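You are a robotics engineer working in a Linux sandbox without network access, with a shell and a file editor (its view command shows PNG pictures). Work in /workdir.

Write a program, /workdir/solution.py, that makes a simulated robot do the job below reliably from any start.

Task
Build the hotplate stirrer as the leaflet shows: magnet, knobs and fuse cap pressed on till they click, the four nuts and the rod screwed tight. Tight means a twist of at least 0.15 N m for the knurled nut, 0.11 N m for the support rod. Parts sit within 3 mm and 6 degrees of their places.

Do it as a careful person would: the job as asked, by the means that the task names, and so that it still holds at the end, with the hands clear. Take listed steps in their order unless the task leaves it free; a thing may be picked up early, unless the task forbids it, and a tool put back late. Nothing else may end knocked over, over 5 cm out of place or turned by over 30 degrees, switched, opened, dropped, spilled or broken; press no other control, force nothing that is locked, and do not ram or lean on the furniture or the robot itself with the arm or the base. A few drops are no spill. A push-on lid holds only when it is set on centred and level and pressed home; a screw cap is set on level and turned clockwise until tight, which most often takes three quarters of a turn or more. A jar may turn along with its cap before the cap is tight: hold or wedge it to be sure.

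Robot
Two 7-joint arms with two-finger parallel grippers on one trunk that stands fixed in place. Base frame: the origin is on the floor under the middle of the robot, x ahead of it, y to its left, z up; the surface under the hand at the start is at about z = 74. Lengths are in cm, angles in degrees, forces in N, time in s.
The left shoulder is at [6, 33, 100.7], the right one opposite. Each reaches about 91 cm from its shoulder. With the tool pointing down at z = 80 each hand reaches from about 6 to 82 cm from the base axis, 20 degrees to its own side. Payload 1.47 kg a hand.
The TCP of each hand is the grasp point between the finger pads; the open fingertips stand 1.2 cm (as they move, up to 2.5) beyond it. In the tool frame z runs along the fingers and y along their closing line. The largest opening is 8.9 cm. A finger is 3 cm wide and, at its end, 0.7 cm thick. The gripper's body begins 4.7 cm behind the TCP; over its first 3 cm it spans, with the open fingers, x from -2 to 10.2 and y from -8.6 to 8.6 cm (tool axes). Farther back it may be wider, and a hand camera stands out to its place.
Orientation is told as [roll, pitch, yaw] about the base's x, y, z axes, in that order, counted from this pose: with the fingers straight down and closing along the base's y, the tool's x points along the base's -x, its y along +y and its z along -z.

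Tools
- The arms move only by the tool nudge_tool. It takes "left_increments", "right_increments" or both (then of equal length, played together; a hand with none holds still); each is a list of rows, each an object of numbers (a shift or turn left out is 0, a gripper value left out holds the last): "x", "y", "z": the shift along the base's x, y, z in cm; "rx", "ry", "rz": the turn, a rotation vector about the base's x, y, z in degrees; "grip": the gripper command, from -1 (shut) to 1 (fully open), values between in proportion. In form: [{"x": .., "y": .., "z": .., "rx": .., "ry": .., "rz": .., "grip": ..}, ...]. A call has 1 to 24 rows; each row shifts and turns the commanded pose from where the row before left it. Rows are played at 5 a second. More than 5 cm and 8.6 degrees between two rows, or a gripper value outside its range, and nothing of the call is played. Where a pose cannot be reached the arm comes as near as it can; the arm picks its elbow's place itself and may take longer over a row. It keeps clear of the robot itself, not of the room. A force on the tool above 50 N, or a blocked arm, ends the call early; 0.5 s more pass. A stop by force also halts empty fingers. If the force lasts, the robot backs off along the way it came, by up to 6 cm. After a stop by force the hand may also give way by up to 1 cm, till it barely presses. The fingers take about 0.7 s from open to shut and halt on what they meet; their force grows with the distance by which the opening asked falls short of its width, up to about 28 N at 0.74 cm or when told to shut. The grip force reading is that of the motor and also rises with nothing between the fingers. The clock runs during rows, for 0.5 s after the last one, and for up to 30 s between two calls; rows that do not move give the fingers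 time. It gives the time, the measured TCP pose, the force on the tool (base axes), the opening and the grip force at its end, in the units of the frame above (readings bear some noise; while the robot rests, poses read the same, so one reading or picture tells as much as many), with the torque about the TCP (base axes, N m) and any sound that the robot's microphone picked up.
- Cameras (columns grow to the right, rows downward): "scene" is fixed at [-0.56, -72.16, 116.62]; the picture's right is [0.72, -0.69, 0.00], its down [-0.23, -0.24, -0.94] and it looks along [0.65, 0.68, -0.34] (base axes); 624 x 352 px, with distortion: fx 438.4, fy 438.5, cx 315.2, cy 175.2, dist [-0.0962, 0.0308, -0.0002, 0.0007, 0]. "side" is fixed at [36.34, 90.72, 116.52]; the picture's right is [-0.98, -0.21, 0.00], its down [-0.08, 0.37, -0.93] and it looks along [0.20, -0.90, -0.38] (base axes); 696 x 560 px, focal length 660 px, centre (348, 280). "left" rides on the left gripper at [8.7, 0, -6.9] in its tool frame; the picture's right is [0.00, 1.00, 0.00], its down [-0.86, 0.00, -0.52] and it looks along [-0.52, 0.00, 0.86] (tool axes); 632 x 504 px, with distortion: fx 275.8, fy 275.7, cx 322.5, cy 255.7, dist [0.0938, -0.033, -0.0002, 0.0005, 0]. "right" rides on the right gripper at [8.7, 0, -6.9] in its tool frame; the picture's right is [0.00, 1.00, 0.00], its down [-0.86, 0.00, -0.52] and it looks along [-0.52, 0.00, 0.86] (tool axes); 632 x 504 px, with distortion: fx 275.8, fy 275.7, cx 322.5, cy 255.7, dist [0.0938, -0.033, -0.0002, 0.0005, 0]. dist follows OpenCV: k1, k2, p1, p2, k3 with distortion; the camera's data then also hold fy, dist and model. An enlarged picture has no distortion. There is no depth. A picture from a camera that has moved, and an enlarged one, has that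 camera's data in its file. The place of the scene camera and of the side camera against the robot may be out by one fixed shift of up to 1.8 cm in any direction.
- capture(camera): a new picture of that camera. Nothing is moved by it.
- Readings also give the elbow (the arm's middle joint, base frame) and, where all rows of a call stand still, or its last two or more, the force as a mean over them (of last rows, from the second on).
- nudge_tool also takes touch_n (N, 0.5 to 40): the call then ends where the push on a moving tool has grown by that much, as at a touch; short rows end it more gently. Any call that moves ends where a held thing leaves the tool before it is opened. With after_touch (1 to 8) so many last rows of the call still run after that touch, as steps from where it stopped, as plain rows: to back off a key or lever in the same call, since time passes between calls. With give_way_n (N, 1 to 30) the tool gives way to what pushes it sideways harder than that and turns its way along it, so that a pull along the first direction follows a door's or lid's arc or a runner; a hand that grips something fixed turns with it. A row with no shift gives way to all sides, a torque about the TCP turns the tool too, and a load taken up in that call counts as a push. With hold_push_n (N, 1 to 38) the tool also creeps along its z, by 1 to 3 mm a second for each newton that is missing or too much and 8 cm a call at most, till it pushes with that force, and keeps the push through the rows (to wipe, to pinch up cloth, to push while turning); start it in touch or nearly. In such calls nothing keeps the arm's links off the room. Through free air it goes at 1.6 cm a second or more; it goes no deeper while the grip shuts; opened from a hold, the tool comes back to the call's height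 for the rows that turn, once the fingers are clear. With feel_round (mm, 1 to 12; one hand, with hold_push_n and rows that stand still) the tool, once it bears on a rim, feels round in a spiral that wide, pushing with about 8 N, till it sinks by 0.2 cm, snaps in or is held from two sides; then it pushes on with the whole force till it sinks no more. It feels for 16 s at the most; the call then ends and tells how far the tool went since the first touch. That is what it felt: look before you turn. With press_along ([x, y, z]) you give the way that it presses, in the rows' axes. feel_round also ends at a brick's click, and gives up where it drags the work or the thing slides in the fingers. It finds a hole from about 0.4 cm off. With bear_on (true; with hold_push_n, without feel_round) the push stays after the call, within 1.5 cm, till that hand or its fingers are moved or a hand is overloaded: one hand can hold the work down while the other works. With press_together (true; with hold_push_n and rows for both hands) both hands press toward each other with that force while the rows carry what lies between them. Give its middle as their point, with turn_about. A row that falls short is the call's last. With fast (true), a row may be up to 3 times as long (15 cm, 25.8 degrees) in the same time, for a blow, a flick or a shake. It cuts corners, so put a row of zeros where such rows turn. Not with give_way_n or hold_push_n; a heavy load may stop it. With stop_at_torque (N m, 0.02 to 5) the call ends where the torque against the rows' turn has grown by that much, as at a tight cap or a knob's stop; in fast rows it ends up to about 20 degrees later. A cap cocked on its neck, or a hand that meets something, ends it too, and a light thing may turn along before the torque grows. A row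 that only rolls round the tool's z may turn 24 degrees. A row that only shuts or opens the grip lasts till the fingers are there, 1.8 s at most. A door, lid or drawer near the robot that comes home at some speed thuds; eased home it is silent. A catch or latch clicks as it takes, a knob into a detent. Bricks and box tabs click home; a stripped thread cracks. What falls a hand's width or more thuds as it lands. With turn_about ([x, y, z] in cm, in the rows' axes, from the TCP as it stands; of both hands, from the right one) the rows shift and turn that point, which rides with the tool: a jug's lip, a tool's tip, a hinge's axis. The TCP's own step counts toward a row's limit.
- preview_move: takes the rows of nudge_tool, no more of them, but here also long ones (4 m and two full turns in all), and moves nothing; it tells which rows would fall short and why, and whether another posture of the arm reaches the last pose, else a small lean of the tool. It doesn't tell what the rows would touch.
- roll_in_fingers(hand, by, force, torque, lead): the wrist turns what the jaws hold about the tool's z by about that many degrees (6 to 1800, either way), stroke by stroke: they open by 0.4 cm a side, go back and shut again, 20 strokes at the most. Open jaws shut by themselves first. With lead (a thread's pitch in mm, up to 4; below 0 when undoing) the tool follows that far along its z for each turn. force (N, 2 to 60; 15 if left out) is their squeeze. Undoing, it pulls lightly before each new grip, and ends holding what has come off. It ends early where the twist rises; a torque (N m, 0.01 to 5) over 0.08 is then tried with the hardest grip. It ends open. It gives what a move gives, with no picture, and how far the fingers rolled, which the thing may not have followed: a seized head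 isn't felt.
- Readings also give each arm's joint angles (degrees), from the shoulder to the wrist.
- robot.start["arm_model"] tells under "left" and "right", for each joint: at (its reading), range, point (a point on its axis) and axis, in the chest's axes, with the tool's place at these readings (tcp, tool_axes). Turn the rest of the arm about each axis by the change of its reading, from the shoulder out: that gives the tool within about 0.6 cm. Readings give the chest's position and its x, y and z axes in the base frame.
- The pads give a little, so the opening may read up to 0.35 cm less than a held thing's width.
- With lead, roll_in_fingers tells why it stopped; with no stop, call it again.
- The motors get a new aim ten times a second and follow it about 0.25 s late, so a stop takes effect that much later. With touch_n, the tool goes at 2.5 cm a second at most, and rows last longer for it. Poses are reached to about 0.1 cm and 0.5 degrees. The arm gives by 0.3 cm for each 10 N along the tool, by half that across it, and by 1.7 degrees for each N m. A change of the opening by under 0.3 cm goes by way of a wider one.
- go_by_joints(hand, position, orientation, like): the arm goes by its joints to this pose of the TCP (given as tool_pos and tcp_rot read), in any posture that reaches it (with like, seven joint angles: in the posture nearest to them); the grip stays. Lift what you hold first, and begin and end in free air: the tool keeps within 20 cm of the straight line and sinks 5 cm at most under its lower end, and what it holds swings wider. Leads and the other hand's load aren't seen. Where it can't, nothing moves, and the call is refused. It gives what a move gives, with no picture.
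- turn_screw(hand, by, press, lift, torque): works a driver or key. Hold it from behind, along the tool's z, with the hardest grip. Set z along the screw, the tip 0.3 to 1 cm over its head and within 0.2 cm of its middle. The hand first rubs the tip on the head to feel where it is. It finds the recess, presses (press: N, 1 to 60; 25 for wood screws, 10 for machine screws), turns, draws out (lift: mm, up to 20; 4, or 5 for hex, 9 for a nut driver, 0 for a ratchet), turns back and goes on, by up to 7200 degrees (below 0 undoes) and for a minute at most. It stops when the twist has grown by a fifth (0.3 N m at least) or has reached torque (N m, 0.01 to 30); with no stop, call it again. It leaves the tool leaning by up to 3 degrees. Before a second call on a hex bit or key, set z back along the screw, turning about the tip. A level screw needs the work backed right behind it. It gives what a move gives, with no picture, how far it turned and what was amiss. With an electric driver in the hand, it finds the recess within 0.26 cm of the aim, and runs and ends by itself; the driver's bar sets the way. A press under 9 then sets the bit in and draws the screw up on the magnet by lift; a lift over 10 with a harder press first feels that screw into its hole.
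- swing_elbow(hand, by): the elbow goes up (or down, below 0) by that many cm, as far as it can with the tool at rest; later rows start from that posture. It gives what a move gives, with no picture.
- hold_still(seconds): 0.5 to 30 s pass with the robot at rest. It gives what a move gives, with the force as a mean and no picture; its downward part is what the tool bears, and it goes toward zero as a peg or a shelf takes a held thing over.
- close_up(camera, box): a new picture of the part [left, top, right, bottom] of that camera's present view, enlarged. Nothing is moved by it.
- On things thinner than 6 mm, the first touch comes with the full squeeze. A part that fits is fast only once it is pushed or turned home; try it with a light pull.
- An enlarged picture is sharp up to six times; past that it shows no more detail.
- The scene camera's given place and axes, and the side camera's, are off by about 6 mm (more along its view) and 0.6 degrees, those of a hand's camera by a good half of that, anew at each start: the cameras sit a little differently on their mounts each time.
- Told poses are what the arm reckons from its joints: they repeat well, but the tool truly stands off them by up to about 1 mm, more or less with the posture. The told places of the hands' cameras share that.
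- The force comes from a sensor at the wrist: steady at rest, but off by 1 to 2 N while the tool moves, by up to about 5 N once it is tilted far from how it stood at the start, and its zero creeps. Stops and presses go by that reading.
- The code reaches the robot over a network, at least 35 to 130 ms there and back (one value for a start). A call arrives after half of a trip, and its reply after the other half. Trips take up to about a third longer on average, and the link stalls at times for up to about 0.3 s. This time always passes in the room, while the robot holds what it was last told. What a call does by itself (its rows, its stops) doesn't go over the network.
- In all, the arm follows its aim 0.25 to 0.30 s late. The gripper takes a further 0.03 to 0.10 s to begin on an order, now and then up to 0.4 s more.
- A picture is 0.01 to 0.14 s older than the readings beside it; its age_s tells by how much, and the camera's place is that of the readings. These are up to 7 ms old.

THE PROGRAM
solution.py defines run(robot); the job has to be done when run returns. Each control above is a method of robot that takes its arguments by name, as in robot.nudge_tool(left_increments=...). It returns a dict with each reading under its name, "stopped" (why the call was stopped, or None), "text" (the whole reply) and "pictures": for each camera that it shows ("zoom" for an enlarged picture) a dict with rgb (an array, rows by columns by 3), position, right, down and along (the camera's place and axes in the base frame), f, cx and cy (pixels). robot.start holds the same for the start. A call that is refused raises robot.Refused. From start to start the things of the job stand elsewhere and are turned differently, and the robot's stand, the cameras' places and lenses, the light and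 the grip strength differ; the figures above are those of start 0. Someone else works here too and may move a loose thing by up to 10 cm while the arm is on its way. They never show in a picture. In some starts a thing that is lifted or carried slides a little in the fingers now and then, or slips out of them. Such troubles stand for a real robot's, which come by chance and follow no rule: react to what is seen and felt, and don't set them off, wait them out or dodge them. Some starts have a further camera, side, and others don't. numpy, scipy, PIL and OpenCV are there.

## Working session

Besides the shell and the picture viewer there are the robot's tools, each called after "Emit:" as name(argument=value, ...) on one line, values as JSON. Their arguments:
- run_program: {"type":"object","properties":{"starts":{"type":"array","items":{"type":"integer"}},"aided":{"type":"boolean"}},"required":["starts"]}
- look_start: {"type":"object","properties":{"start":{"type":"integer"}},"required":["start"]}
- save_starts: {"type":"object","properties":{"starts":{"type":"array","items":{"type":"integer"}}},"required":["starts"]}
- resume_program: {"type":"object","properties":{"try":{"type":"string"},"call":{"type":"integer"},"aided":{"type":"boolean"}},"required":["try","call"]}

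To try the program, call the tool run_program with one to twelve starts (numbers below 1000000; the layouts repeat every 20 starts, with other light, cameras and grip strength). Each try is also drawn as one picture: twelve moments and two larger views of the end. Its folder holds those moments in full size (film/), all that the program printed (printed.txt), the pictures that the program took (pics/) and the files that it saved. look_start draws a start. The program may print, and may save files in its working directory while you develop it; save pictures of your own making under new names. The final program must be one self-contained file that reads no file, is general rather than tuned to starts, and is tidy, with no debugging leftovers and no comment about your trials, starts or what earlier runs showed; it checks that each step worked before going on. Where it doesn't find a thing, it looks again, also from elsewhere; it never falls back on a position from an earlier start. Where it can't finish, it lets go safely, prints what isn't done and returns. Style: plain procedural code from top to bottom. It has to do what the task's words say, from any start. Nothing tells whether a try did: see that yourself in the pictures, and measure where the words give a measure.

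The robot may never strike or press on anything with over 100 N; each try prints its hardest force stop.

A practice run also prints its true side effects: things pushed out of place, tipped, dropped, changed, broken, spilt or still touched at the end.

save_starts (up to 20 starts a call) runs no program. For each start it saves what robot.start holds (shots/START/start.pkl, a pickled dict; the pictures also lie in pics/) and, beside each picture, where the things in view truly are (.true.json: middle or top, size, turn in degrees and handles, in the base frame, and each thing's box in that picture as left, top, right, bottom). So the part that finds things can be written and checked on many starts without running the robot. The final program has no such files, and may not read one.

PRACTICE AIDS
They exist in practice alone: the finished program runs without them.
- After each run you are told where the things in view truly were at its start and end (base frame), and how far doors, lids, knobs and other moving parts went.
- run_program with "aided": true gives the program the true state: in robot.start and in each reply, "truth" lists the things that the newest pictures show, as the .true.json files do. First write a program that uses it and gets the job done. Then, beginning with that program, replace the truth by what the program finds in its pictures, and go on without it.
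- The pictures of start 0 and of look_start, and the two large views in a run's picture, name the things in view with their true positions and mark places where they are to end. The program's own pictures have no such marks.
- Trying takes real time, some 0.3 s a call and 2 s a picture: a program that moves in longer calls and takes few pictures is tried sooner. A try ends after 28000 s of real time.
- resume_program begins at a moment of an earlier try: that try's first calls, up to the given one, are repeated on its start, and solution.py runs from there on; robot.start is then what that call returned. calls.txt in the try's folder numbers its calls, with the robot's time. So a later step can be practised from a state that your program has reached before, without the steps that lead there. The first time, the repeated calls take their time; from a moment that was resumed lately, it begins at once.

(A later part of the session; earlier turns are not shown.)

```bash
cd /workdir; cat runs/034_start1047/trace.txt | head -120 | cut -c1-220; ls runs/034_start1047/fits | head -60
```

```text
[0 0 0] set_housing
[1 3 4]    . nudge 11  r [56.84, -56.63, 103.97] [0.1, 0.1, 5.1] F[0.2, -0.1, -1.1] T[0.01, 0.04, 0.0] w8.88/0 q[-70, 27, 60, 83, -23, 83, 165]  
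[2 5 6]    . nudge 8  l [38.03, 22.99, 104.0] [-0.2, 0.1, -2.5] F[0.0, 0.1, -0.3] T[-0.02, -0.01, 0.0] w8.88/0 q[26, -28, -7, 131, -3, 77, -162]  
[5 8 14]    . nudge 9  l [60.02, 22.99, 103.94] [0.3, -0.1, 4.2] F[-0.1, 0.3, -0.5] T[-0.03, -0.01, -0.02] w8.88/0 q[21, 14, -13, 87, 3, 79, -167]  
[7 10 17]    . nudge 5  l [59.99, 23.01, 104.12] [-7.2, -24.2, 6.3] F[-0.2, -0.5, -0.5] T[0.06, -0.07, 0.02] w8.88/0 q[23, -4, -12, 118, -1, 40, -164]  
[9 14 23]    . nudge 13  l [56.74, 56.75, 103.98] [-0.1, 0.2, 55.2] F[-0.6, 0.5, -0.1] T[-0.09, -0.09, 0.0] w8.88/0 q[-1, 19, -30, 84, 9, 80, -156]  
[10 19 30]    . nudge 24  r [47.36, -39.8, 104.06] [0.2, 0.0, -176.4] F[0.4, 0.0, -0.4] T[-0.02, 0.06, -0.01] w8.88/0 q[-100, 46, 116, 114, -41, 90, 22]  
[11 24 35]    . nudge 24  r [38.09, -22.99, 103.99] [0.0, -0.2, 2.1] F[0.1, -0.1, -0.7] T[0.02, 0.01, 0.0] w8.88/0 q[-66, 77, 132, 125, -53, 113, -110]  
[12 25 37]    . nudge 1  r [38.11, -23.01, 103.99] [0.0, -0.1, 2.0] F[-0.11, -0.07, -0.47] T[0.02, -0.04, 0.0] w8.88/0 q[-66, 77, 131, 125, -53, 113, -110]  
[12 25 37] ease right
[13 30 42]    . go_by 0 {'hand': 'right', 'position': [59.5, -16.3, 104.0], 'orientation': [0.0, 0.0, 2.3]} r [59.45, -16.32, 104.02] [-0.2, 0.1, 2.3] F[-0.1, 0.0, -0.1] T[-0.01, -0.01, -0.01] w8.88/0 q[14, 17, 4, 84, -1
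[14 33 45]    . nudge 9  r [37.99, -23.0, 103.98] [0.1, -0.1, 2.3] F[0.3, 0.2, -0.4] T[-0.02, 0.04, 0.01] w8.88/0 q[14, -28, 3, 132, 1, 77, -166]  
[17 36 53]    . nudge 9  r [60.02, -22.97, 103.88] [0.1, 0.2, -4.6] F[-0.2, 0.1, 0.0] T[-0.02, -0.02, 0.0] w8.88/0 q[11, 14, -1, 87, 0, 79, -165]  
[19 37 56]    . nudge 5  r [60.05, -23.06, 104.15] [6.9, -24.4, -5.8] F[0.1, -0.1, -0.1] T[0.0, 0.01, 0.01] w8.88/0 q[11, -4, 0, 118, 0, 40, -165]  
[20 37 129] survey plates mat(62,20) parts mat(65,-36) tray(92,47) tray(92,-63) leaflet(90,-2) housing(67,-7) top(71,12) shield(54,29) heater(71,29) rod(57,8) fuse(59,16) panel(83,-46) magnet(72,-31) motor(77,-25) red kn
[21 62 152]    . nudge 8  r [66.9, -7.4, 96.66] [-0.1, -0.2, 2.7] F[-0.1, -0.3, -0.2] T[0.04, -0.01, -0.01] w8.88/0 q[20, 42, 6, 58, -4, 81, -158]  
[23 64 156]    . nudge 9  r [67.04, -7.51, 96.62] [0.1, 0.2, -57.6] F[-0.3, -0.2, -0.2] T[0.02, -0.04, 0.0] w8.88/0 q[24, 42, -3, 57, 2, 81, -101]  
[24 64 164] inspect #1 housing [66.94 -7.39 78.57] yaw 0.8 tilt 0.0 support 0.75 moved [-0.05  0.07 -0.12] 
[24 64 166] housing_place [-12.   -3.5] cpu 1.3
[25 74 176]    . nudge 18  r [56.77, -56.67, 103.95] [0.1, 0.2, -105.1] F[-0.1, -0.2, -0.3] T[0.02, 0.0, 0.01] w8.88/0 q[-6, 18, -24, 84, 7, 80, -105]  
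[26 76 179]    . nudge 7  l [48.01, 43.95, 102.02] [0.2, -0.1, 29.5] F[0.1, 0.0, 0.3] T[-0.01, 0.03, 0.0] w8.88/0 q[9, -9, -22, 117, -4, 71, -162]  
[28 79 185]    . nudge 12  l [75.96, 32.95, 101.05] [-10.5, -33.5, 18.2] F[0.3, -0.3, -0.4] T[0.05, -0.01, 0.02] w8.88/0 q[15, 22, -17, 96, 13, 28, -173]  
[30 83 191]    . nudge 15  l [43.97, 5.96, 101.98] [0.1, -0.1, 4.7] F[-0.2, 0.1, -0.2] T[-0.02, -0.03, -0.01] w8.88/0 q[39, -2, -3, 111, 0, 72, -140]  
[32 88 199]    . nudge 21  l [68.02, 11.93, 103.97] [-4.7, 24.6, 150.2] F[-0.2, -0.2, -0.2] T[0.03, -0.04, 0.01] w8.88/0 q[36, 17, -20, 93, 8, 46, -15]  
[34 92 207]    . nudge 17  l [56.79, 56.85, 103.95] [0.2, -0.1, -165.0] F[-0.1, 0.2, -0.1] T[-0.03, -0.01, 0.0] w8.88/0 q[6, 21, -40, 83, 13, 81, -19]  
[35 96 210]    . nudge 12  r [48.0, -44.0, 101.96] [-0.1, -0.2, -29.6] F[-0.3, -0.2, -0.1] T[0.04, -0.02, 0.0] w8.88/0 q[1, -9, -15, 118, -3, 71, -163]  
[37 99 215]    . nudge 12  r [76.05, -32.98, 100.91] [10.2, -33.4, -18.4] F[-0.3, -0.1, -0.2] T[0.01, -0.05, 0.01] w8.88/0 q[10, 22, -12, 96, 8, 28, -170]  
[39 102 222]    . nudge 15  r [43.95, -5.93, 102.11] [0.2, -0.5, -4.4] F[-0.3, -0.2, -0.1] T[0.02, -0.05, 0.0] w8.88/0 q[33, -3, 3, 111, 0, 71, -140]  
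[41 107 229]    . nudge 21  r [68.01, -11.94, 103.88] [4.6, 25.0, -150.1] F[-0.3, 0.0, 0.0] T[-0.01, -0.05, -0.01] w8.88/0 q[30, 17, -13, 94, 6, 45, -14]  
[42 107 231] survey plates mat(62,20) parts mat(65,-36) tray(92,47) tray(92,-63) leaflet(90,-2) housing(67,-7) top(71,12) shield(54,29) heater(71,29) rod(57,8) fuse(59,16) panel(83,-46) magnet(72,-31) motor(77,-25) red k
[43 110 235]    . nudge 8  r [63.35, -18.32, 85.94] [0.1, 0.2, -155.6] F[0.1, -0.2, 0.0] T[0.03, 0.02, 0.01] w8.88/0 q[25, 30, -12, 95, 7, 56, -15]  
[45 112 239]    . nudge 9  r [63.5, -18.22, 85.91] [0.2, -0.3, -95.9] F[0.0, 0.1, -0.2] T[-0.02, -0.01, 0.0] w8.88/0 q[16, 30, -1, 95, 0, 56, -70]  
[46 112 243] inspect #2 nut [ 63.67 -18.21  74.54] yaw 179.6 tilt 0.0 support 0.96 moved [ 0.26  0.06 -0.36] 
[46 112 243] set_aside nut
[46 112 246] plan right cost 2.4 lean 0 drop 0.00 take [ 63.7  -17.47  76.71] w288 put [ 64.   -23.25  77.31] w280 cpu 2.3
[46 112 246] pick nut
[47 122 256]    . nudge 24  r [63.67, -17.53, 85.89] [-0.3, 0.0, 87.4] F[-0.2, 0.1, 0.1] T[-0.02, -0.04, 0.0] w3.28/0 q[42, 35, -33, 93, 22, 58, 94]  
[48 123 259]    . nudge 4  r [63.7, -17.46, 80.14] [0.0, 0.2, 87.3] F[-0.1, -0.2, 0.1] T[0.03, -0.01, 0.01] w3.28/0 q[40, 40, -31, 95, 24, 52, 93]  
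[49 124 260]    . nudge 1  r [63.7, -17.45, 80.27] [0.2, -0.3, 87.3] F[-0.3, 0.0, -0.3] T[0.0, -0.04, 0.0] w3.28/0 q[40, 40, -30, 95, 25, 53, 93]  
[50 125 260]    . nudge 1  r [63.71, -17.46, 80.18] [0.0, 0.2, 87.3] F[-0.2, -0.1, 0.0] T[0.01, -0.02, 0.0] w3.28/0 q[40, 40, -31, 95, 24, 52, 93]  
[51 127 263]    . nudge 10 {'touch_n': 4} r [63.78, -17.42, 76.69] [0.0, 0.2, 87.3] F[-0.2, -0.4, 0.1] T[0.04, -0.03, 0.0] w3.28/0 q[39, 43, -29, 95, 26, 48, 92]  
[52 128 264]    . nudge 1  r [63.69, -17.52, 76.76] [-0.2, -0.4, 87.4] F[-0.5, -0.1, -0.3] T[0.02, -0.06, 0.0] w3.28/0 q[39, 43, -29, 96, 26, 48, 91]  
[53 129 265]    . nudge 1  r [63.64, -17.44, 76.66] [0.3, 0.0, 87.4] F[0.3, 0.0, -0.2] T[-0.01, 0.04, 0.0] w3.28/0 q[39, 43, -29, 95, 26, 49, 92]  
[54 130 266]    . nudge 1  r [63.72, -17.48, 76.73] [-0.3, 0.1, 87.4] F[0.1, 0.0, 0.0] T[0.02, 0.0, -0.01] w3.28/0 q[39, 43, -29, 95, 26, 48, 92]  
[55 131 268]    . nudge 1  r [63.7, -17.5, 76.71] [-0.2, 0.1, 87.4] F[-0.17, -0.11, 0.0] T[0.02, -0.04, 0.01] w2.20/28 q[39, 43, -29, 95, 26, 48, 92]  
[55 131 268] lift
[56 133 271]    . nudge 5 {'touch_n': 9} r [63.69, -17.48, 78.75] [-0.2, 0.1, 87.4] F[0.0, -0.2, -0.4] T[0.03, -0.01, 0.0] w2.20/28 q[40, 41, -30, 95, 25, 50, 92]  
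[56 133 271] set_down
[57 134 273]    . nudge 3  r [64.03, -23.26, 79.24] [0.0, -0.2, 89.6] F[0.0, 0.1, -0.3] T[-0.02, -0.01, -0.01] w2.20/28 q[36, 40, -32, 98, 26, 50, 84]  
[58 135 274]    . nudge 1  r [64.04, -23.24, 79.34] [-0.3, 0.3, 90.2] F[0.0, -0.2, -0.2] T[0.04, 0.0, 0.0] w2.20/28 q[36, 39, -32, 98, 25, 50, 84]  
[59 136 276]    . nudge 1  r [63.92, -23.25, 79.31] [0.4, 0.1, 90.2] F[0.0, 0.0, -0.2] T[0.01, -0.01, 0.01] w2.20/28 q[36, 40, -32, 97, 26, 51, 83]  
[60 136 277]    . nudge 1  r [64.02, -23.21, 79.32] [0.0, -0.2, 89.7] F[-0.3, -0.4, -0.6] T[0.06, -0.05, 0.0] w2.20/28 q[36, 39, -32, 98, 26, 50, 84]  
[61 140 284]    . nudge 14 {'touch_n': 3} r [64.08, -23.27, 77.33] [0.0, -0.1, 89.7] F[-0.1, 0.0, 0.3] T[0.01, -0.04, 0.0] w2.20/28 q[35, 42, -30, 98, 27, 48, 83] stopped in row 14 (right hand): the force on the tool cha
[61 140 284] let_go
[62 141 286]    . nudge 1  r [64.08, -23.28, 77.32] [0.0, -0.2, 89.7] F[-0.23, -0.03, 0.0] T[0.01, -0.02, 0.0] w2.88/0 q[35, 42, -30, 98, 27, 48, 83]  
[63 142 287]    . nudge 4  r [64.04, -23.19, 81.34] [0.0, -0.2, 89.7] F[-0.1, 0.1, -0.2] T[-0.02, -0.01, 0.0] w2.88/0 q[36, 37, -32, 97, 24, 52, 85]  
[64 145 290]    . nudge 8  r [50.17, -12.46, 86.31] [-0.2, -0.1, 95.1] F[0.2, -0.3, -0.1] T[0.04, 0.03, 0.0] w2.88/0 q[59, 13, -35, 122, 10, 48, 102]  
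[66 147 294]    . nudge 9  r [50.15, -12.45, 86.26] [0.0, 0.1, 155.1] F[-0.2, 0.2, -0.2] T[-0.04, -0.03, 0.01] w2.88/0 q[50, 12, -26, 122, 7, 48, 45]  
[67 147 297] inspect #3 cap [ 50.24 -12.49  75.1 ] yaw 119.4 tilt 0.0 support 0.97 moved [ 0.09 -0.07 -0.2 ] 
[67 147 297] set_aside cap
[67 147 297] plan right cost 0.3 lean 0 drop 0.00 take [ 50.22 -12.48  77.04] w217 put [ 55.5  -26.5   77.64] w217 cpu 0.1
[67 147 297] pick cap
[68 151 300]    . nudge 3  r [50.23, -12.46, 80.57] [0.0, 0.1, 167.9] F[0.0, 0.0, -0.2] T[0.01, 0.0, 0.01] w3.28/0 q[49, 19, -25, 124, 12, 39, 28]  
[69 153 303]    . nudge 11 {'touch_n': 4} r [50.25, -12.43, 77.04] [0.1, 0.1, 168.3] F[-0.2, -0.1, -0.3] T[0.02, -0.04, 0.0] w3.28/0 q[48, 24, -22, 124, 15, 35, 26]  
[70 154 305]    . nudge 1  r [50.23, -12.45, 77.02] [0.1, 0.1, 168.3] F[-0.19, -0.11, -0.39] T[0.02, -0.03, 0.0] w2.04/28 q[48, 24, -22, 124, 15, 35, 26]  
[70 154 305] lift
[71 156 308]    . nudge 5 {'touch_n': 9} r [50.26, -12.49, 79.02] [0.0, 0.1, 168.3] F[-0.2, -0.1, -0.5] T[0.02, -0.02, 0.0] w2.04/28 q[48, 21, -24, 124, 14, 37, 27]  
[71 156 308] set_down
[72 158 312]    . nudge 8  r [55.52, -26.45, 84.74] [0.2, -0.2, 150.3] F[-0.2, -0.3, -0.1] T[0.06, -0.03, 0.01] w2.04/28 q[38, 17, -32, 119, 12, 47, 29]  
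[73 159 314]    . nudge 3  r [55.54, -26.57, 79.5] [0.0, -0.1, 149.7] F[-0.2, 0.0, -0.4] T[0.0, -0.03, -0.01] w2.04/28 q[37, 24, -31, 121, 19, 40, 24]  
[74 160 315]    . nudge 1  r [55.46, -26.43, 79.69] [0.0, -0.1, 149.7] F[-0.2, -0.1, -0.4] T[0.02, -0.03, 0.0] w2.04/28 q[38, 23, -31, 121, 18, 40, 25]  
[75 161 317]    . nudge 1  r [55.5, -26.5, 79.69] [0.2, 0.3, 150.2] F[-0.1, -0.1, -0.1] T[0.03, -0.01, 0.0] w2.04/28 q[38, 23, -31, 121, 18, 40, 25]  
[76 162 318]    . nudge 1  r [55.5, -26.54, 79.57] [0.0, -0.1, 150.2] F[-0.3, -0.2, -0.2] T[0.03, -0.05, 0.0] w2.04/28 q[37, 24, -31, 121, 19, 40, 24]  
[77 165 326]    . nudge 14 {'touch_n': 3} r [55.56, -26.5, 77.61] [0.0, -0.1, 150.2] F[-0.3, 0.1, 0.0] T[-0.02, -0.05, 0.0] w2.04/28 q[36, 26, -29, 121, 21, 38, 23] stopped in row 14 (right hand): the force on the tool c
[77 165 326] let_go
[78 166 328]    . nudge 1  r [55.48, -26.53, 77.61] [0.0, -0.1, 150.2] F[-0.34, -0.19, -0.21] T[0.04, -0.09, 0.0] w2.76/0 q[36, 26, -29, 121, 20, 38, 23]  
[79 168 329]    . nudge 4  r [55.51, -26.51, 81.59] [-0.2, 0.0, 150.1] F[-0.3, 0.0, -0.3] T[-0.01, -0.05, 0.01] w2.76/0 q[38, 21, -32, 121, 16, 42, 26]  
[80 169 331]    . nudge 5  r [55.92, -18.65, 86.82] [-0.1, 0.0, 146.2] F[-0.4, 0.2, -0.3] T[-0.04, -0.06, 0.01] w2.76/0 q[45, 18, -31, 114, 12, 51, 41]  
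[82 172 335]    . nudge 9  r [56.01, -18.69, 86.8] [0.0, 0.1, -154.1] F[-0.5, 0.1, 0.0] T[-0.01, -0.08, 0.0] w2.76/0 q[36, 17, -21, 114, 8, 50, -16]  
[83 172 338] inspect #4 spacer [ 55.95 -18.58  74.93] yaw 0.0 tilt 0.0 support 0.87 moved [-0.01  0.09 -0.87] 
[83 172 338] set_aside spacer
[83 172 339] plan right cost 0.4 lean 0 drop 0.00 take [ 55.96 -18.57  77.54] w133 put [ 63.5  -30.    78.14] w123 cpu 0.1
[83 172 339] pick spacer
[84 175 342]    . nudge 5  r [55.97, -18.67, 86.83] [-0.1, -0.3, -117.0] F[-0.3, -0.1, -0.2] T[0.02, -0.06, -0.01] w2.76/0 q[31, 17, -16, 113, 6, 51, -51]  
[85 177 343]    . nudge 4  r [55.96, -18.55, 80.94] [0.2, 0.1, -117.1] F[-0.2, 0.1, -0.4] T[-0.02, -0.04, 0.0] w2.76/0 q[32, 23, -17, 116, 9, 42, -53]  
[86 178 344]    . nudge 1  r [55.97, -18.54, 81.1] [0.2, 0.1, -117.1] F[-0.1, 0.0, -0.3] T[0.0, -0.02, 0.0] w2.76/0 q[32, 22, -17, 116, 9, 42, -53]  
[87 178 345]    . nudge 1  r [55.96, -18.54, 81.03] [-0.1, -0.3, -116.6] F[-0.7, -0.1, -0.5] T[0.01, -0.09, 0.0] w2.76/0 q[32, 23, -16, 116, 9, 43, -54]  
[88 181 347]    . nudge 10 {'touch_n': 4} r [55.92, -18.56, 77.55] [-0.4, 0.0, -117.1] F[-0.2, 0.0, -0.4] T[-0.01, -0.04, 0.0] w2.76/0 q[30, 27, -15, 116, 11, 38, -55]  
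[89 182 349]    . nudge 1  r [56.02, -18.53, 77.58] [0.3, 0.2, -117.1] F[-0.3, 0.0, -0.2] T[0.0, -0.05, -0.01] w2.76/0 q[31, 27, -15, 117, 11, 38, -54]  
[90 182 350]    . nudge 1  r [55.92, -18.57, 77.59] [0.3, 0.2, -116.6] F[-0.2, -0.1, -0.3] T[0.0, -0.03, 0.0] w2.76/0 q[31, 26, -15, 117, 11, 37, -55]  
[91 183 351]    . nudge 1  r [55.97, -18.6, 77.41] [-0.4, -0.2, -116.9] F[-0.3, -0.1, -0.5] T[0.03, -0.05, 0.01] w2.76/0 q[30, 27, -15, 116, 11, 38, -55]  
[92 184 353]    . nudge 1  r [56.0, -18.6, 77.42] [-0.4, -0.3, -116.9] F[-0.48, -0.02, -0.49] T[0.01, -0.06, -0.01] w1.56/28 q[30, 27, -15, 116, 11, 38, -55]  
[92 184 353] lift
[93 186 355]    . nudge 5 {'touch_n': 9} r [56.0, -18.57, 79.48] [-0.4, -0.2, -116.9] F[-0.4, 0.0, -0.2] T[0.0, -0.07, 0.0] w1.56/28 q[31, 25, -16, 116, 10, 41, -54]  
[93 186 355] set_down
[94 188 359]    . nudge 8  r [63.46, -30.09, 80.12] [0.2, 0.2, -120.2] F[-0.4, 0.2, -0.7] T[-0.04, -0.06, 0.0] w1.56/28 q[19, 33, -18, 102, 14, 47, -66]  
[95 189 360]    . nudge 1  r [63.53, -29.92, 80.15] [-0.1, -0.2, -120.2] F[-0.2, 0.1, -0.6] T[-0.01, -0.03, 0.01] w1.56/28 q[19, 33, -18, 102, 13, 48, -65]  
[96 190 362]    . nudge 1  r [63.45, -30.11, 80.1] [-0.1, -0.2, -119.7] F[-0.1, 0.3, -0.5] T[-0.04, -0.02, 0.01] w1.56/28 q[19, 33, -18, 102, 13, 48, -66]  
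[97 190 363]    . nudge 1  r [63.48, -29.94, 80.14] [0.2, 0.2, -119.7] F[-0.6, 0.0, -0.8] T[0.0, -0.08, 0.01] w1.56/28 q[19, 33, -18, 102, 14, 47, -66]  
[98 194 369]    . nudge 14 {'touch_n': 3} r [63.56, -29.96, 78.07] [0.2, 0.2, -119.7] F[-0.4, 0.1, -0.2] T[-0.02, -0.06, 0.0] w1.56/28 q[18, 35, -17, 102, 14, 44, -66]  
[98 194 369] let_go
[99 195 371]    . nudge 1  r [63.56, -29.96, 78.07] [0.2, 0.2, -120.2] F[-0.29, -0.02, -0.13] T[-0.02, -0.05, -0.01] w2.24/0 q[18, 35, -18, 102, 14, 44, -66]  
[100 196 373]    . nudge 4  r [63.53, -29.89, 82.06] [0.2, 0.2, -120.2] F[-0.6, -0.3, -0.5] T[0.04, -0.11, -0.01] w2.24/0 q[19, 31, -18, 102, 12, 49, -65]  
[100 196 373] plan right cost 0.0 lean 0 drop 0.00 take [61.78 -7.42 79.81] w114 put [ 49.78 -10.92  79.81] w116 cpu 0.1
[100 196 373] pick housing
[101 200 377]    . nudge 12  r [61.84, -7.44, 88.31] [0.0, -0.2, -89.3] F[0.0, 0.0, -0.6] T[-0.01, -0.01, -0.01] w3.04/0 q[32, 32, -9, 86, 5, 62, -69]  
[102 201 379]    . nudge 3  r [61.71, -7.41, 83.31] [-0.1, 0.4, -89.2] F[-0.5, -0.1, -0.3] T[0.02, -0.09, -0.01] w3.04/0 q[31, 36, -8, 90, 6, 55, -70]  
[103 202 381]    . nudge 1  r [61.77, -7.47, 83.33] [0.1, -0.1, -89.2] F[-0.4, 0.1, -0.2] T[-0.01, -0.06, 0.01] w3.04/0 q[31, 36, -8, 90, 6, 55, -70]  
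[104 205 384]    . nudge 11 {'touch_n': 4} r [61.77, -7.4, 79.81] [0.1, -0.1, -89.2] F[-0.1, -0.1, -0.1] T[0.02, -0.01, 0.0] w3.04/0 q[31, 39, -8, 91, 6, 51, -70]  
[105 206 385]    . nudge 1  r [61.85, -7.42, 79.85] [0.2, -0.1, -89.2] F[1.49, 0.42, -0.29] T[-0.01, -0.06, 0.0] w0.60/28 q[31, 39, -8, 91, 6, 51, -70]  
[106 212 396]    . nudge 22 {'touch_n': 30} r [49.72, -11.14, 79.94] [0.4, 0.1, -88.7] F[8.5, 1.4, -0.2] T[0.23, -0.21, 0.3] w0.60/28 q[36, 18, -9, 124, 4, 37, -68]  
[106 212 396] let_go
[107 213 398]    . nudge 1  r [49.72, -11.14, 79.93] [0.4, 0.1, -88.7] F[-0.04, 0.17, -0.16] T[0.01, -0.04, 0.0] w2.08/0 q[35, 18, -9, 124, 4, 37, -68]  
[108 214 400]    . nudge 4  r [49.17, -11.21, 83.82] [-0.1, -0.1, -89.1] F[-0.1, 0.1, -0.3] T[-0.01, -0.01, 0.0] w2.08/0 q[36, 13, -9, 124, 3, 44, -66]  
[108 214 400] set_housing
[109 216 402]    . nudge 6  r [54.91, -10.97, 96.82] [0.0, -0.1, -85.6] F[-0.5, -0.2, -0.1] T[0.02, -0.07, 0.0] w2.08/0 q[32, 13, -9, 101, 2, 66, -72]  
[111 219 406]    . nudge 9  r [54.95, -11.07, 96.8] [0.1, -0.1, -25.8] F[-0.3, 0.1, -0.3] T[-0.02, -0.04, 0.0] w2.08/0 q[26, 13, -3, 101, 1, 66, -130]  
[112 219 411] inspect #5 housing [ 54.81 -10.98  78.59] yaw 1.4 tilt 0.0 support 0.83 moved [-0.12  0.04 -0.23] 
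[112 219 411] housing_place [0. 0.] cpu 0.1
[113 226 419]    . nudge 17  r [56.68, -56.68, 104.0] [0.0, 0.4, -75.1] F[-0.4, 0.1, -0.4] T[0.0, -0.08, 0.0] w2.08/0 q[-2, 18, -28, 84, 9, 80, -136]  
001.pkl
001_inspect_housing.jpg
002.pkl
002_inspect_nut.jpg
003.pkl
003_inspect_cap.jpg
004.pkl
004_inspect_spacer.jpg
005.pkl
005_inspect_housing.jpg
006.pkl
006_inspect_housing.jpg
007.pkl
007_inspect_fuse.jpg
008.pkl
008_check_hold_fuse.jpg
009.pkl
009_track_housing_housing.jpg
010.pkl
010_seen_home_fuse.jpg
```

```bash
cd /workdir; grep -n "survey" runs/034_start1047/trace.txt | cut -c1-900; tail -60 runs/034_start1047/trace.txt | cut -c1-200; ls runs/034_start1047/pics | head -80
```

```text
15:[20 37 129] survey plates mat(62,20) parts mat(65,-36) tray(92,47) tray(92,-63) leaflet(90,-2) housing(67,-7) top(71,12) shield(54,29) heater(71,29) rod(57,8) fuse(59,16) panel(83,-46) magnet(72,-31) motor(77,-25) red knob(48,-44) blue knob(59,-50) nut(69,-38) nut(63,-18) nut(50,-31) nut(65,-54) cap(50,-12) spacer(56,-19) spacer(52,-22) spacer(79,-33) spacer(83,-32) calibrated {'left': np.float32(0.962963), 'right': np.float32(0.9925926)} cpu 24.0
30:[42 107 231] survey plates mat(62,20) parts mat(65,-36) tray(92,47) tray(92,-63) leaflet(90,-2) housing(67,-7) top(71,12) shield(54,29) heater(71,29) rod(57,8) fuse(59,16) panel(83,-46) magnet(72,-31) motor(77,-25) red knob(48,-44) blue knob(59,-50) nut(69,-38) nut(63,-18) nut(50,-31) nut(65,-54) cap(50,-12) spacer(56,-19) spacer(52,-22) spacer(79,-33) spacer(83,-32) calibrated {'left': np.float32(0.962963), 'right': np.float32(0.9925926)} cpu 1.5
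170:[161 315 573] survey plates mat(62,20) parts mat(65,-36) tray(92,47) tray(92,-63) leaflet(90,-2) housing(55,-11) top(71,12) shield(54,29) heater(71,29) rod(57,8) panel(83,-46) magnet(72,-31) motor(77,-25) red knob(48,-44) blue knob(59,-50) nut(69,-38) nut(64,-24) nut(50,-31) nut(65,-54) cap(56,-26) spacer(64,-30) spacer(52,-22) spacer(79,-33) spacer(83,-32) calibrated {'left': np.float32(0.962963), 'right': np.float32(0.9925926)} cpu 1.0
181:[179 350 622] survey plates mat(62,20) parts mat(65,-36) tray(92,47) tray(92,-63) leaflet(90,-2) housing(55,-11) top(71,12) shield(54,29) heater(71,29) rod(57,8) panel(83,-46) magnet(72,-31) motor(77,-25) red knob(48,-44) blue knob(59,-50) nut(69,-38) nut(64,-24) nut(50,-31) nut(65,-54) cap(56,-26) spacer(64,-30) spacer(52,-22) spacer(79,-33) spacer(83,-32) calibrated {'left': np.float32(0.962963), 'right': np.float32(0.9925926)} cpu 1.5
192:[195 380 663] survey plates mat(62,20) parts mat(65,-36) tray(92,47) tray(92,-63) leaflet(90,-2) housing(55,-11) top(71,12) shield(54,29) heater(71,29) rod(57,8) panel(83,-46) magnet(72,-31) motor(77,-25) red knob(48,-44) blue knob(59,-50) nut(69,-38) nut(64,-24) nut(50,-31) nut(65,-54) cap(56,-26) spacer(64,-30) spacer(52,-22) spacer(79,-33) spacer(83,-32) calibrated {'left': np.float32(0.962963), 'right': np.float32(0.9925926)} cpu 1.2
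203:[213 416 713] survey plates mat(62,20) parts mat(65,-36) tray(92,47) tray(92,-63) leaflet(90,-2) housing(55,-11) top(71,12) shield(54,29) heater(71,29) rod(57,8) panel(83,-46) magnet(72,-31) motor(77,-25) red knob(48,-44) blue knob(59,-50) nut(69,-38) nut(64,-24) nut(50,-31) nut(65,-54) cap(56,-26) spacer(64,-30) spacer(52,-22) spacer(79,-33) spacer(83,-32) calibrated {'left': np.float32(0.962963), 'right': np.float32(0.9925926)} cpu 1.5
[136 277 497]    . nudge 18  r [65.67, -15.61, 97.9] [0.1, -15.1, -16.3] F[-1.0, 0.6, -0.3] T[-0.07, -0.15, -0.01] w0.64/27 q[22, 20, -3, 93, -9, 55, -140]  
[137 278 501]    . nudge 5  r [65.85, -15.73, 88.04] [0.0, -15.0, -16.4] F[-0.3, 0.2, -0.5] T[-0.04, -0.06, 0.01] w0.64/27 q[23, 26, -6, 101, -9, 41, -139]  
[138 278 503] check_hold #8 fuse [ 66.47 -15.91  84.84] yaw -16.4 tilt 0.0 support 0.95 moved [ 0.  0. -0.] 
[139 278 504] track_housing #9 housing [ 54.83 -11.02  78.65] yaw 1.3 tilt 0.0 support 0.84 moved [-0.11  0.11 -0.  ] 
[139 278 505]    other [ 54.83 -11.02  78.65] yaw 1.3 tilt 0.0 support 0.84
[140 280 507]    . nudge 1  r [65.63, -15.56, 87.95] [-0.1, -15.0, -16.4] F[-0.5, 0.4, 0.0] T[-0.07, -0.08, 0.0] w0.64/27 q[23, 26, -6, 101, -9, 41, -138]  
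[141 281 509]    . nudge 2 {'touch_n': 4} r [65.55, -15.63, 87.28] [-0.1, -15.0, -16.4] F[-0.5, 0.3, 0.2] T[-0.03, -0.06, 0.0] w0.64/27 q[23, 26, -6, 102, -10, 40, -138]  
[142 282 511]    . nudge 1  r [65.67, -15.59, 87.29] [-0.1, -15.0, -16.4] F[-0.7, 0.0, -0.5] T[0.0, -0.11, 0.01] w0.64/28 q[23, 26, -6, 102, -10, 40, -138]  
[143 287 522]    . nudge 24 {'touch_n': 2.5} r [65.73, -15.62, 84.5] [-0.1, -15.0, -16.4] F[-0.9, 0.1, 1.7] T[-0.04, -0.08, 0.01] w0.64/27 q[23, 29, -6, 103, -10, 36, -138]  
[144 288 525]    . nudge 5 {'hold_push_n': 4} r [65.75, -15.61, 84.5] [0.0, -15.1, -16.5] F[-1.68, -0.15, 3.83] T[-0.09, -0.03, 0.0] w0.64/27 q[23, 29, -6, 103, -10, 36, -138]  
[144 288 525] let_go
[145 290 527]    . nudge 1  r [65.72, -15.62, 84.49] [-0.1, -15.0, -16.4] F[-0.69, 0.2, 0.15] T[-0.01, -0.13, 0.01] w1.28/0 q[23, 29, -5, 103, -10, 37, -138]  
[146 291 530]    . nudge 5  r [64.64, -15.33, 88.08] [0.0, -15.0, -16.4] F[-0.9, 0.1, 0.1] T[-0.02, -0.12, 0.01] w1.28/0 q[23, 24, -5, 104, -10, 41, -137]  
[147 291 531] seen_home #10 fuse [ 66.23 -15.76  81.37] yaw -16.5 tilt 0.2 support 0.95 moved [-0.02  0.02 -0.01] 
[147 291 531] DONE fuse
[147 291 531] build_in ('board', -9.0, 0, 3.6, 4.5, 6)
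[148 295 536]    . nudge 16  r [56.76, -56.58, 103.97] [0.1, 0.2, -61.2] F[-0.5, 0.2, 0.2] T[-0.03, -0.07, 0.0] w1.28/0 q[-9, 17, -20, 84, 6, 80, -148]  
[149 299 540]    . nudge 16  l [33.35, 21.28, 103.91] [0.0, -0.2, -8.0] F[-0.2, 0.3, -0.1] T[-0.05, -0.02, -0.02] w8.88/0 q[23, -36, 0, 137, 0, 79, -165]  
[151 302 545]    . nudge 9  l [55.33, 21.31, 103.97] [0.0, 0.1, 1.4] F[-0.2, 0.1, 0.4] T[-0.01, -0.03, -0.01] w8.88/0 q[19, 6, -6, 98, 1, 76, -166]  
[153 303 548]    . nudge 5  l [55.22, 21.21, 104.04] [-7.1, -24.3, 3.4] F[-0.1, -0.2, -0.1] T[0.03, -0.03, 0.01] w8.88/0 q[19, -12, -5, 127, -2, 40, -163]  
[155 307 555]    . nudge 13  l [56.82, 56.76, 103.99] [0.0, 0.1, 55.1] F[0.2, 0.1, 0.1] T[-0.01, 0.03, -0.02] w8.88/0 q[-4, 18, -26, 84, 8, 80, -155]  
[156 310 561]    . nudge 15  r [33.36, -24.73, 104.01] [-0.2, -0.2, 2.2] F[-0.7, 0.0, -0.2] T[0.0, -0.11, 0.01] w8.88/0 q[19, -39, -1, 138, -1, 80, -164]  
[158 313 567]    . nudge 9  r [55.32, -24.83, 103.96] [0.2, 0.1, -5.6] F[-0.8, -0.2, -0.3] T[0.03, -0.12, 0.01] w8.88/0 q[16, 4, -7, 100, 1, 76, -166]  
[160 315 571]    . nudge 5  r [55.23, -24.63, 104.04] [7.0, -24.1, -7.1] F[-0.6, 0.3, -0.3] T[-0.05, -0.11, -0.03] w8.88/0 q[16, -14, -6, 128, -2, 40, -163]  
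[161 315 573] survey plates mat(62,20) parts mat(65,-36) tray(92,47) tray(92,-63) leaflet(90,-2) housing(55,-11) top(71,12) shield(54,29) heater(71,29) rod(57,8) panel(83,-46) magnet(72,-31) motor(77,
[162 318 576]    . nudge 12  r [56.83, -56.73, 104.03] [-0.2, -0.1, -54.9] F[-0.3, 0.1, -0.5] T[-0.02, -0.05, 0.01] w8.88/0 q[-4, 18, -26, 84, 8, 80, -155]  
[163 320 579]    . nudge 8  l [50.49, 39.66, 101.98] [0.0, -0.1, 23.7] F[0.0, 0.3, -0.1] T[-0.04, 0.01, -0.01] w8.88/0 q[8, -6, -16, 114, -2, 71, -163]  
[165 323 583]    . nudge 12  l [78.6, 28.64, 101.02] [-9.9, -33.6, 14.2] F[-0.2, -0.1, -0.3] T[0.01, -0.04, -0.01] w8.88/0 q[10, 27, -8, 88, 6, 30, -169]  
[167 327 589]    . nudge 15  l [46.46, 1.63, 102.0] [0.1, 0.1, 2.3] F[-0.3, 0.0, -0.3] T[0.0, -0.05, -0.02] w8.88/0 q[36, 7, 2, 100, 0, 73, -140]  
[169 332 596]    . nudge 21  l [70.52, 7.64, 104.05] [-4.5, 24.6, 147.7] F[-0.9, -0.2, -0.1] T[0.02, -0.12, 0.02] w8.88/0 q[35, 26, -18, 81, 10, 50, -16]  
[171 337 602]    . nudge 18  l [56.68, 56.76, 104.02] [-0.2, 0.1, -164.8] F[-0.4, 0.3, 0.5] T[-0.04, -0.05, -0.02] w8.88/0 q[6, 20, -39, 84, 12, 80, -18]  
[172 338 604]    . nudge 5  r [50.41, -48.29, 101.98] [-0.3, 0.1, -34.1] F[-0.4, -0.1, 0.0] T[0.02, -0.06, 0.0] w8.88/0 q[2, -2, -21, 110, -1, 72, -164]  
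[174 341 608]    . nudge 12  r [78.55, -37.35, 100.98] [10.6, -33.5, -21.6] F[-1.0, 0.2, -0.3] T[-0.02, -0.13, -0.03] w8.88/0 q[5, 27, -10, 88, 9, 30, -171]  
[176 345 614]    . nudge 15  r [46.39, -10.35, 101.97] [0.2, -0.1, -10.5] F[-0.7, -0.3, -0.3] T[0.04, -0.09, 0.0] w8.88/0 q[28, -3, 2, 112, 0, 71, -140]  
[178 350 620]    . nudge 21  r [70.65, -16.31, 103.93] [4.6, 24.5, -154.9] F[-0.9, 0.0, -0.2] T[-0.01, -0.13, -0.03] w8.88/0 q[28, 20, -16, 89, 7, 47, -14]  
[179 350 622] survey plates mat(62,20) parts mat(65,-36) tray(92,47) tray(92,-63) leaflet(90,-2) housing(55,-11) top(71,12) shield(54,29) heater(71,29) rod(57,8) panel(83,-46) magnet(72,-31) motor(77,
[180 354 627]    . nudge 16  r [56.69, -56.72, 104.01] [-0.4, 0.1, 165.0] F[-0.5, -0.2, -0.3] T[0.02, -0.09, -0.01] w8.88/0 q[0, 18, -31, 84, 10, 80, -16]  
[181 360 632]    . nudge 24  l [43.02, 28.65, 104.06] [0.0, -0.2, 18.9] F[-0.4, -0.3, -0.2] T[0.04, -0.04, -0.01] w8.88/0 q[35, -23, -23, 125, -9, 76, -146]  
[182 361 634]    . nudge 3  l [41.89, 26.39, 104.05] [0.0, -0.3, 4.2] F[-0.3, 0.3, 0.2] T[-0.05, -0.04, -0.02] w8.88/0 q[38, -25, -23, 127, -10, 76, -156]  
[184 364 638]    . nudge 9  l [63.81, 26.21, 103.93] [-0.2, 0.0, 8.1] F[-0.3, -0.5, 0.2] T[0.06, -0.04, -0.01] w8.88/0 q[31, 24, -33, 77, 13, 82, -173]  
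[186 365 641]    . nudge 5  l [63.88, 26.18, 103.99] [-6.9, -23.9, 10.3] F[-0.2, -0.1, -0.6] T[0.0, -0.06, -0.01] w8.88/0 q[40, 3, -33, 111, 2, 42, -166]  
[188 369 647]    . nudge 12  l [56.7, 56.69, 104.01] [-0.2, -0.1, 54.7] F[-0.3, 0.1, 0.3] T[-0.01, -0.05, -0.01] w8.88/0 q[13, 22, -49, 84, 17, 81, -161]  
[189 374 653]    . nudge 24  r [43.45, -23.81, 103.93] [0.0, -0.2, -17.0] F[-0.5, -0.2, -0.5] T[0.03, -0.09, 0.0] w8.88/0 q[32, -19, -15, 124, -5, 75, -144]  
[190 375 655]    . nudge 4  r [41.91, -19.71, 103.97] [0.0, -0.2, 5.2] F[-0.7, -0.2, -0.6] T[0.02, -0.1, -0.01] w8.88/0 q[37, -20, -14, 124, -5, 75, -160]  
[192 378 658]    . nudge 9  r [63.74, -19.78, 103.88] [0.0, 0.4, -2.4] F[-1.2, -0.1, -0.6] T[0.01, -0.19, 0.0] w8.88/0 q[27, 25, -19, 73, 8, 84, -169]  
[194 380 661]    . nudge 5  r [63.85, -19.7, 104.15] [6.8, -24.1, -3.5] F[-0.7, -0.1, 0.0] T[0.02, -0.1, -0.01] w8.88/0 q[31, 5, -19, 109, 2, 42, -166]  
[195 380 663] survey plates mat(62,20) parts mat(65,-36) tray(92,47) tray(92,-63) leaflet(90,-2) housing(55,-11) top(71,12) shield(54,29) heater(71,29) rod(57,8) panel(83,-46) magnet(72,-31) motor(77,
[196 384 667]    . nudge 14  r [56.67, -56.73, 103.91] [0.1, -0.1, -55.2] F[-0.5, -0.2, -0.4] T[0.03, -0.07, 0.0] w8.88/0 q[7, 20, -40, 84, 13, 80, -158]  
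[197 385 669]    . nudge 7  l [44.12, 47.28, 101.98] [0.1, 0.0, 35.7] F[-0.5, -0.4, -0.1] T[0.04, -0.06, -0.01] w8.88/0 q[26, -19, -41, 122, -13, 72, -154]  
[199 389 674]    . nudge 12  l [72.28, 36.18, 101.01] [-10.1, -33.6, 21.0] F[-0.7, -0.5, -0.4] T[0.07, -0.12, 0.03] w8.88/0 q[23, 17, -27, 106, 15, 25, -175]  
[201 392 679]    . nudge 15  l [40.15, 9.13, 102.06] [0.0, -0.1, 4.8] F[-0.4, 0.2, 0.3] T[-0.03, -0.05, -0.01] w8.88/0 q[46, -12, -10, 121, -2, 71, -138]  
[203 398 686]    . nudge 22  l [64.09, 15.31, 103.89] [-4.5, 24.5, 152.2] F[-0.5, -0.1, -0.1] T[0.02, -0.09, 0.0] w8.88/0 q[30, 7, -14, 106, 3, 42, -12]  
[205 402 692]    . nudge 16  l [56.75, 56.71, 104.0] [0.1, 0.3, -164.8] F[-0.3, 0.1, 0.3] T[0.0, -0.03, -0.01] w8.88/0 q[6, 20, -38, 84, 12, 80, -18]  
[206 404 695]    . nudge 8  r [44.11, -40.81, 101.99] [-0.2, -0.1, -26.5] F[-0.6, 0.1, -0.4] T[-0.01, -0.1, -0.01] w8.88/0 q[23, -20, -30, 126, -11, 72, -156]  
[208 407 700]    . nudge 12  r [72.27, -29.77, 101.04] [10.4, -33.5, -15.2] F[-1.1, 0.0, -0.4] T[0.01, -0.17, -0.01] w8.88/0 q[26, 16, -25, 105, 15, 25, -175]  
[210 411 705]    . nudge 15  r [40.15, -2.78, 102.02] [-0.2, -0.1, 1.4] F[-0.5, -0.1, -0.3] T[0.02, -0.08, -0.01] w8.88/0 q[50, -4, -8, 113, -1, 72, -139]  
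[212 416 711]    . nudge 22  r [64.1, -8.87, 103.86] [4.5, 24.6, -146.4] F[-0.6, 0.0, -0.2] T[0.01, -0.11, -0.02] w8.88/0 q[43, 12, -23, 100, 7, 44, -15]  
[213 416 713] survey plates mat(62,20) parts mat(65,-36) tray(92,47) tray(92,-63) leaflet(90,-2) housing(55,-11) top(71,12) shield(54,29) heater(71,29) rod(57,8) panel(83,-46) magnet(72,-31) motor(77,
[213 416 713] TROUBLE in build_in LookupError('no board was found')
[214 421 718]    . nudge 18  r [56.72, -56.69, 104.01] [0.3, 0.1, 165.1] F[-0.6, -0.1, -0.5] T[0.01, -0.12, 0.0] w8.88/0 q[11, 21, -45, 84, 15, 81, -20]  
000_left.json
000_left.png
000_right.json
000_right.png
000_scene.json
000_scene.png
000_side.json
000_side.png
004_zoom.json
004_zoom.png
005_zoom.json
005_zoom.png
007_zoom.json
007_zoom.png
009_zoom.json
009_zoom.png
020_zoom.json
020_zoom.png
021_zoom.json
021_zoom.png
024_zoom.json
024_zoom.png
026_zoom.json
026_zoom.png
029_zoom.json
029_zoom.png
031_zoom.json
031_zoom.png
035_zoom.json
035_zoom.png
038_zoom.json
038_zoom.png
040_zoom.json
040_zoom.png
043_zoom.json
043_zoom.png
047_zoom.json
047_zoom.png
049_zoom.json
049_zoom.png
052_zoom.json
052_zoom.png
054_zoom.json
054_zoom.png
057_zoom.json
057_zoom.png
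059_zoom.json
059_zoom.png
082_zoom.json
082_zoom.png
084_zoom.json
084_zoom.png
100_zoom.json
100_zoom.png
103_zoom.json
103_zoom.png
134_zoom.json
134_zoom.png
136_zoom.json
136_zoom.png
141_zoom.json
141_zoom.png
143_zoom.json
143_zoom.png
147_zoom.json
147_zoom.png
150_zoom.json
150_zoom.png
166_zoom.json
166_zoom.png
167_zoom.json
167_zoom.png
176_zoom.json
176_zoom.png
179_zoom.json
179_zoom.png
181_zoom.json
181_zoom.png
183_zoom.json
183_zoom.png
```

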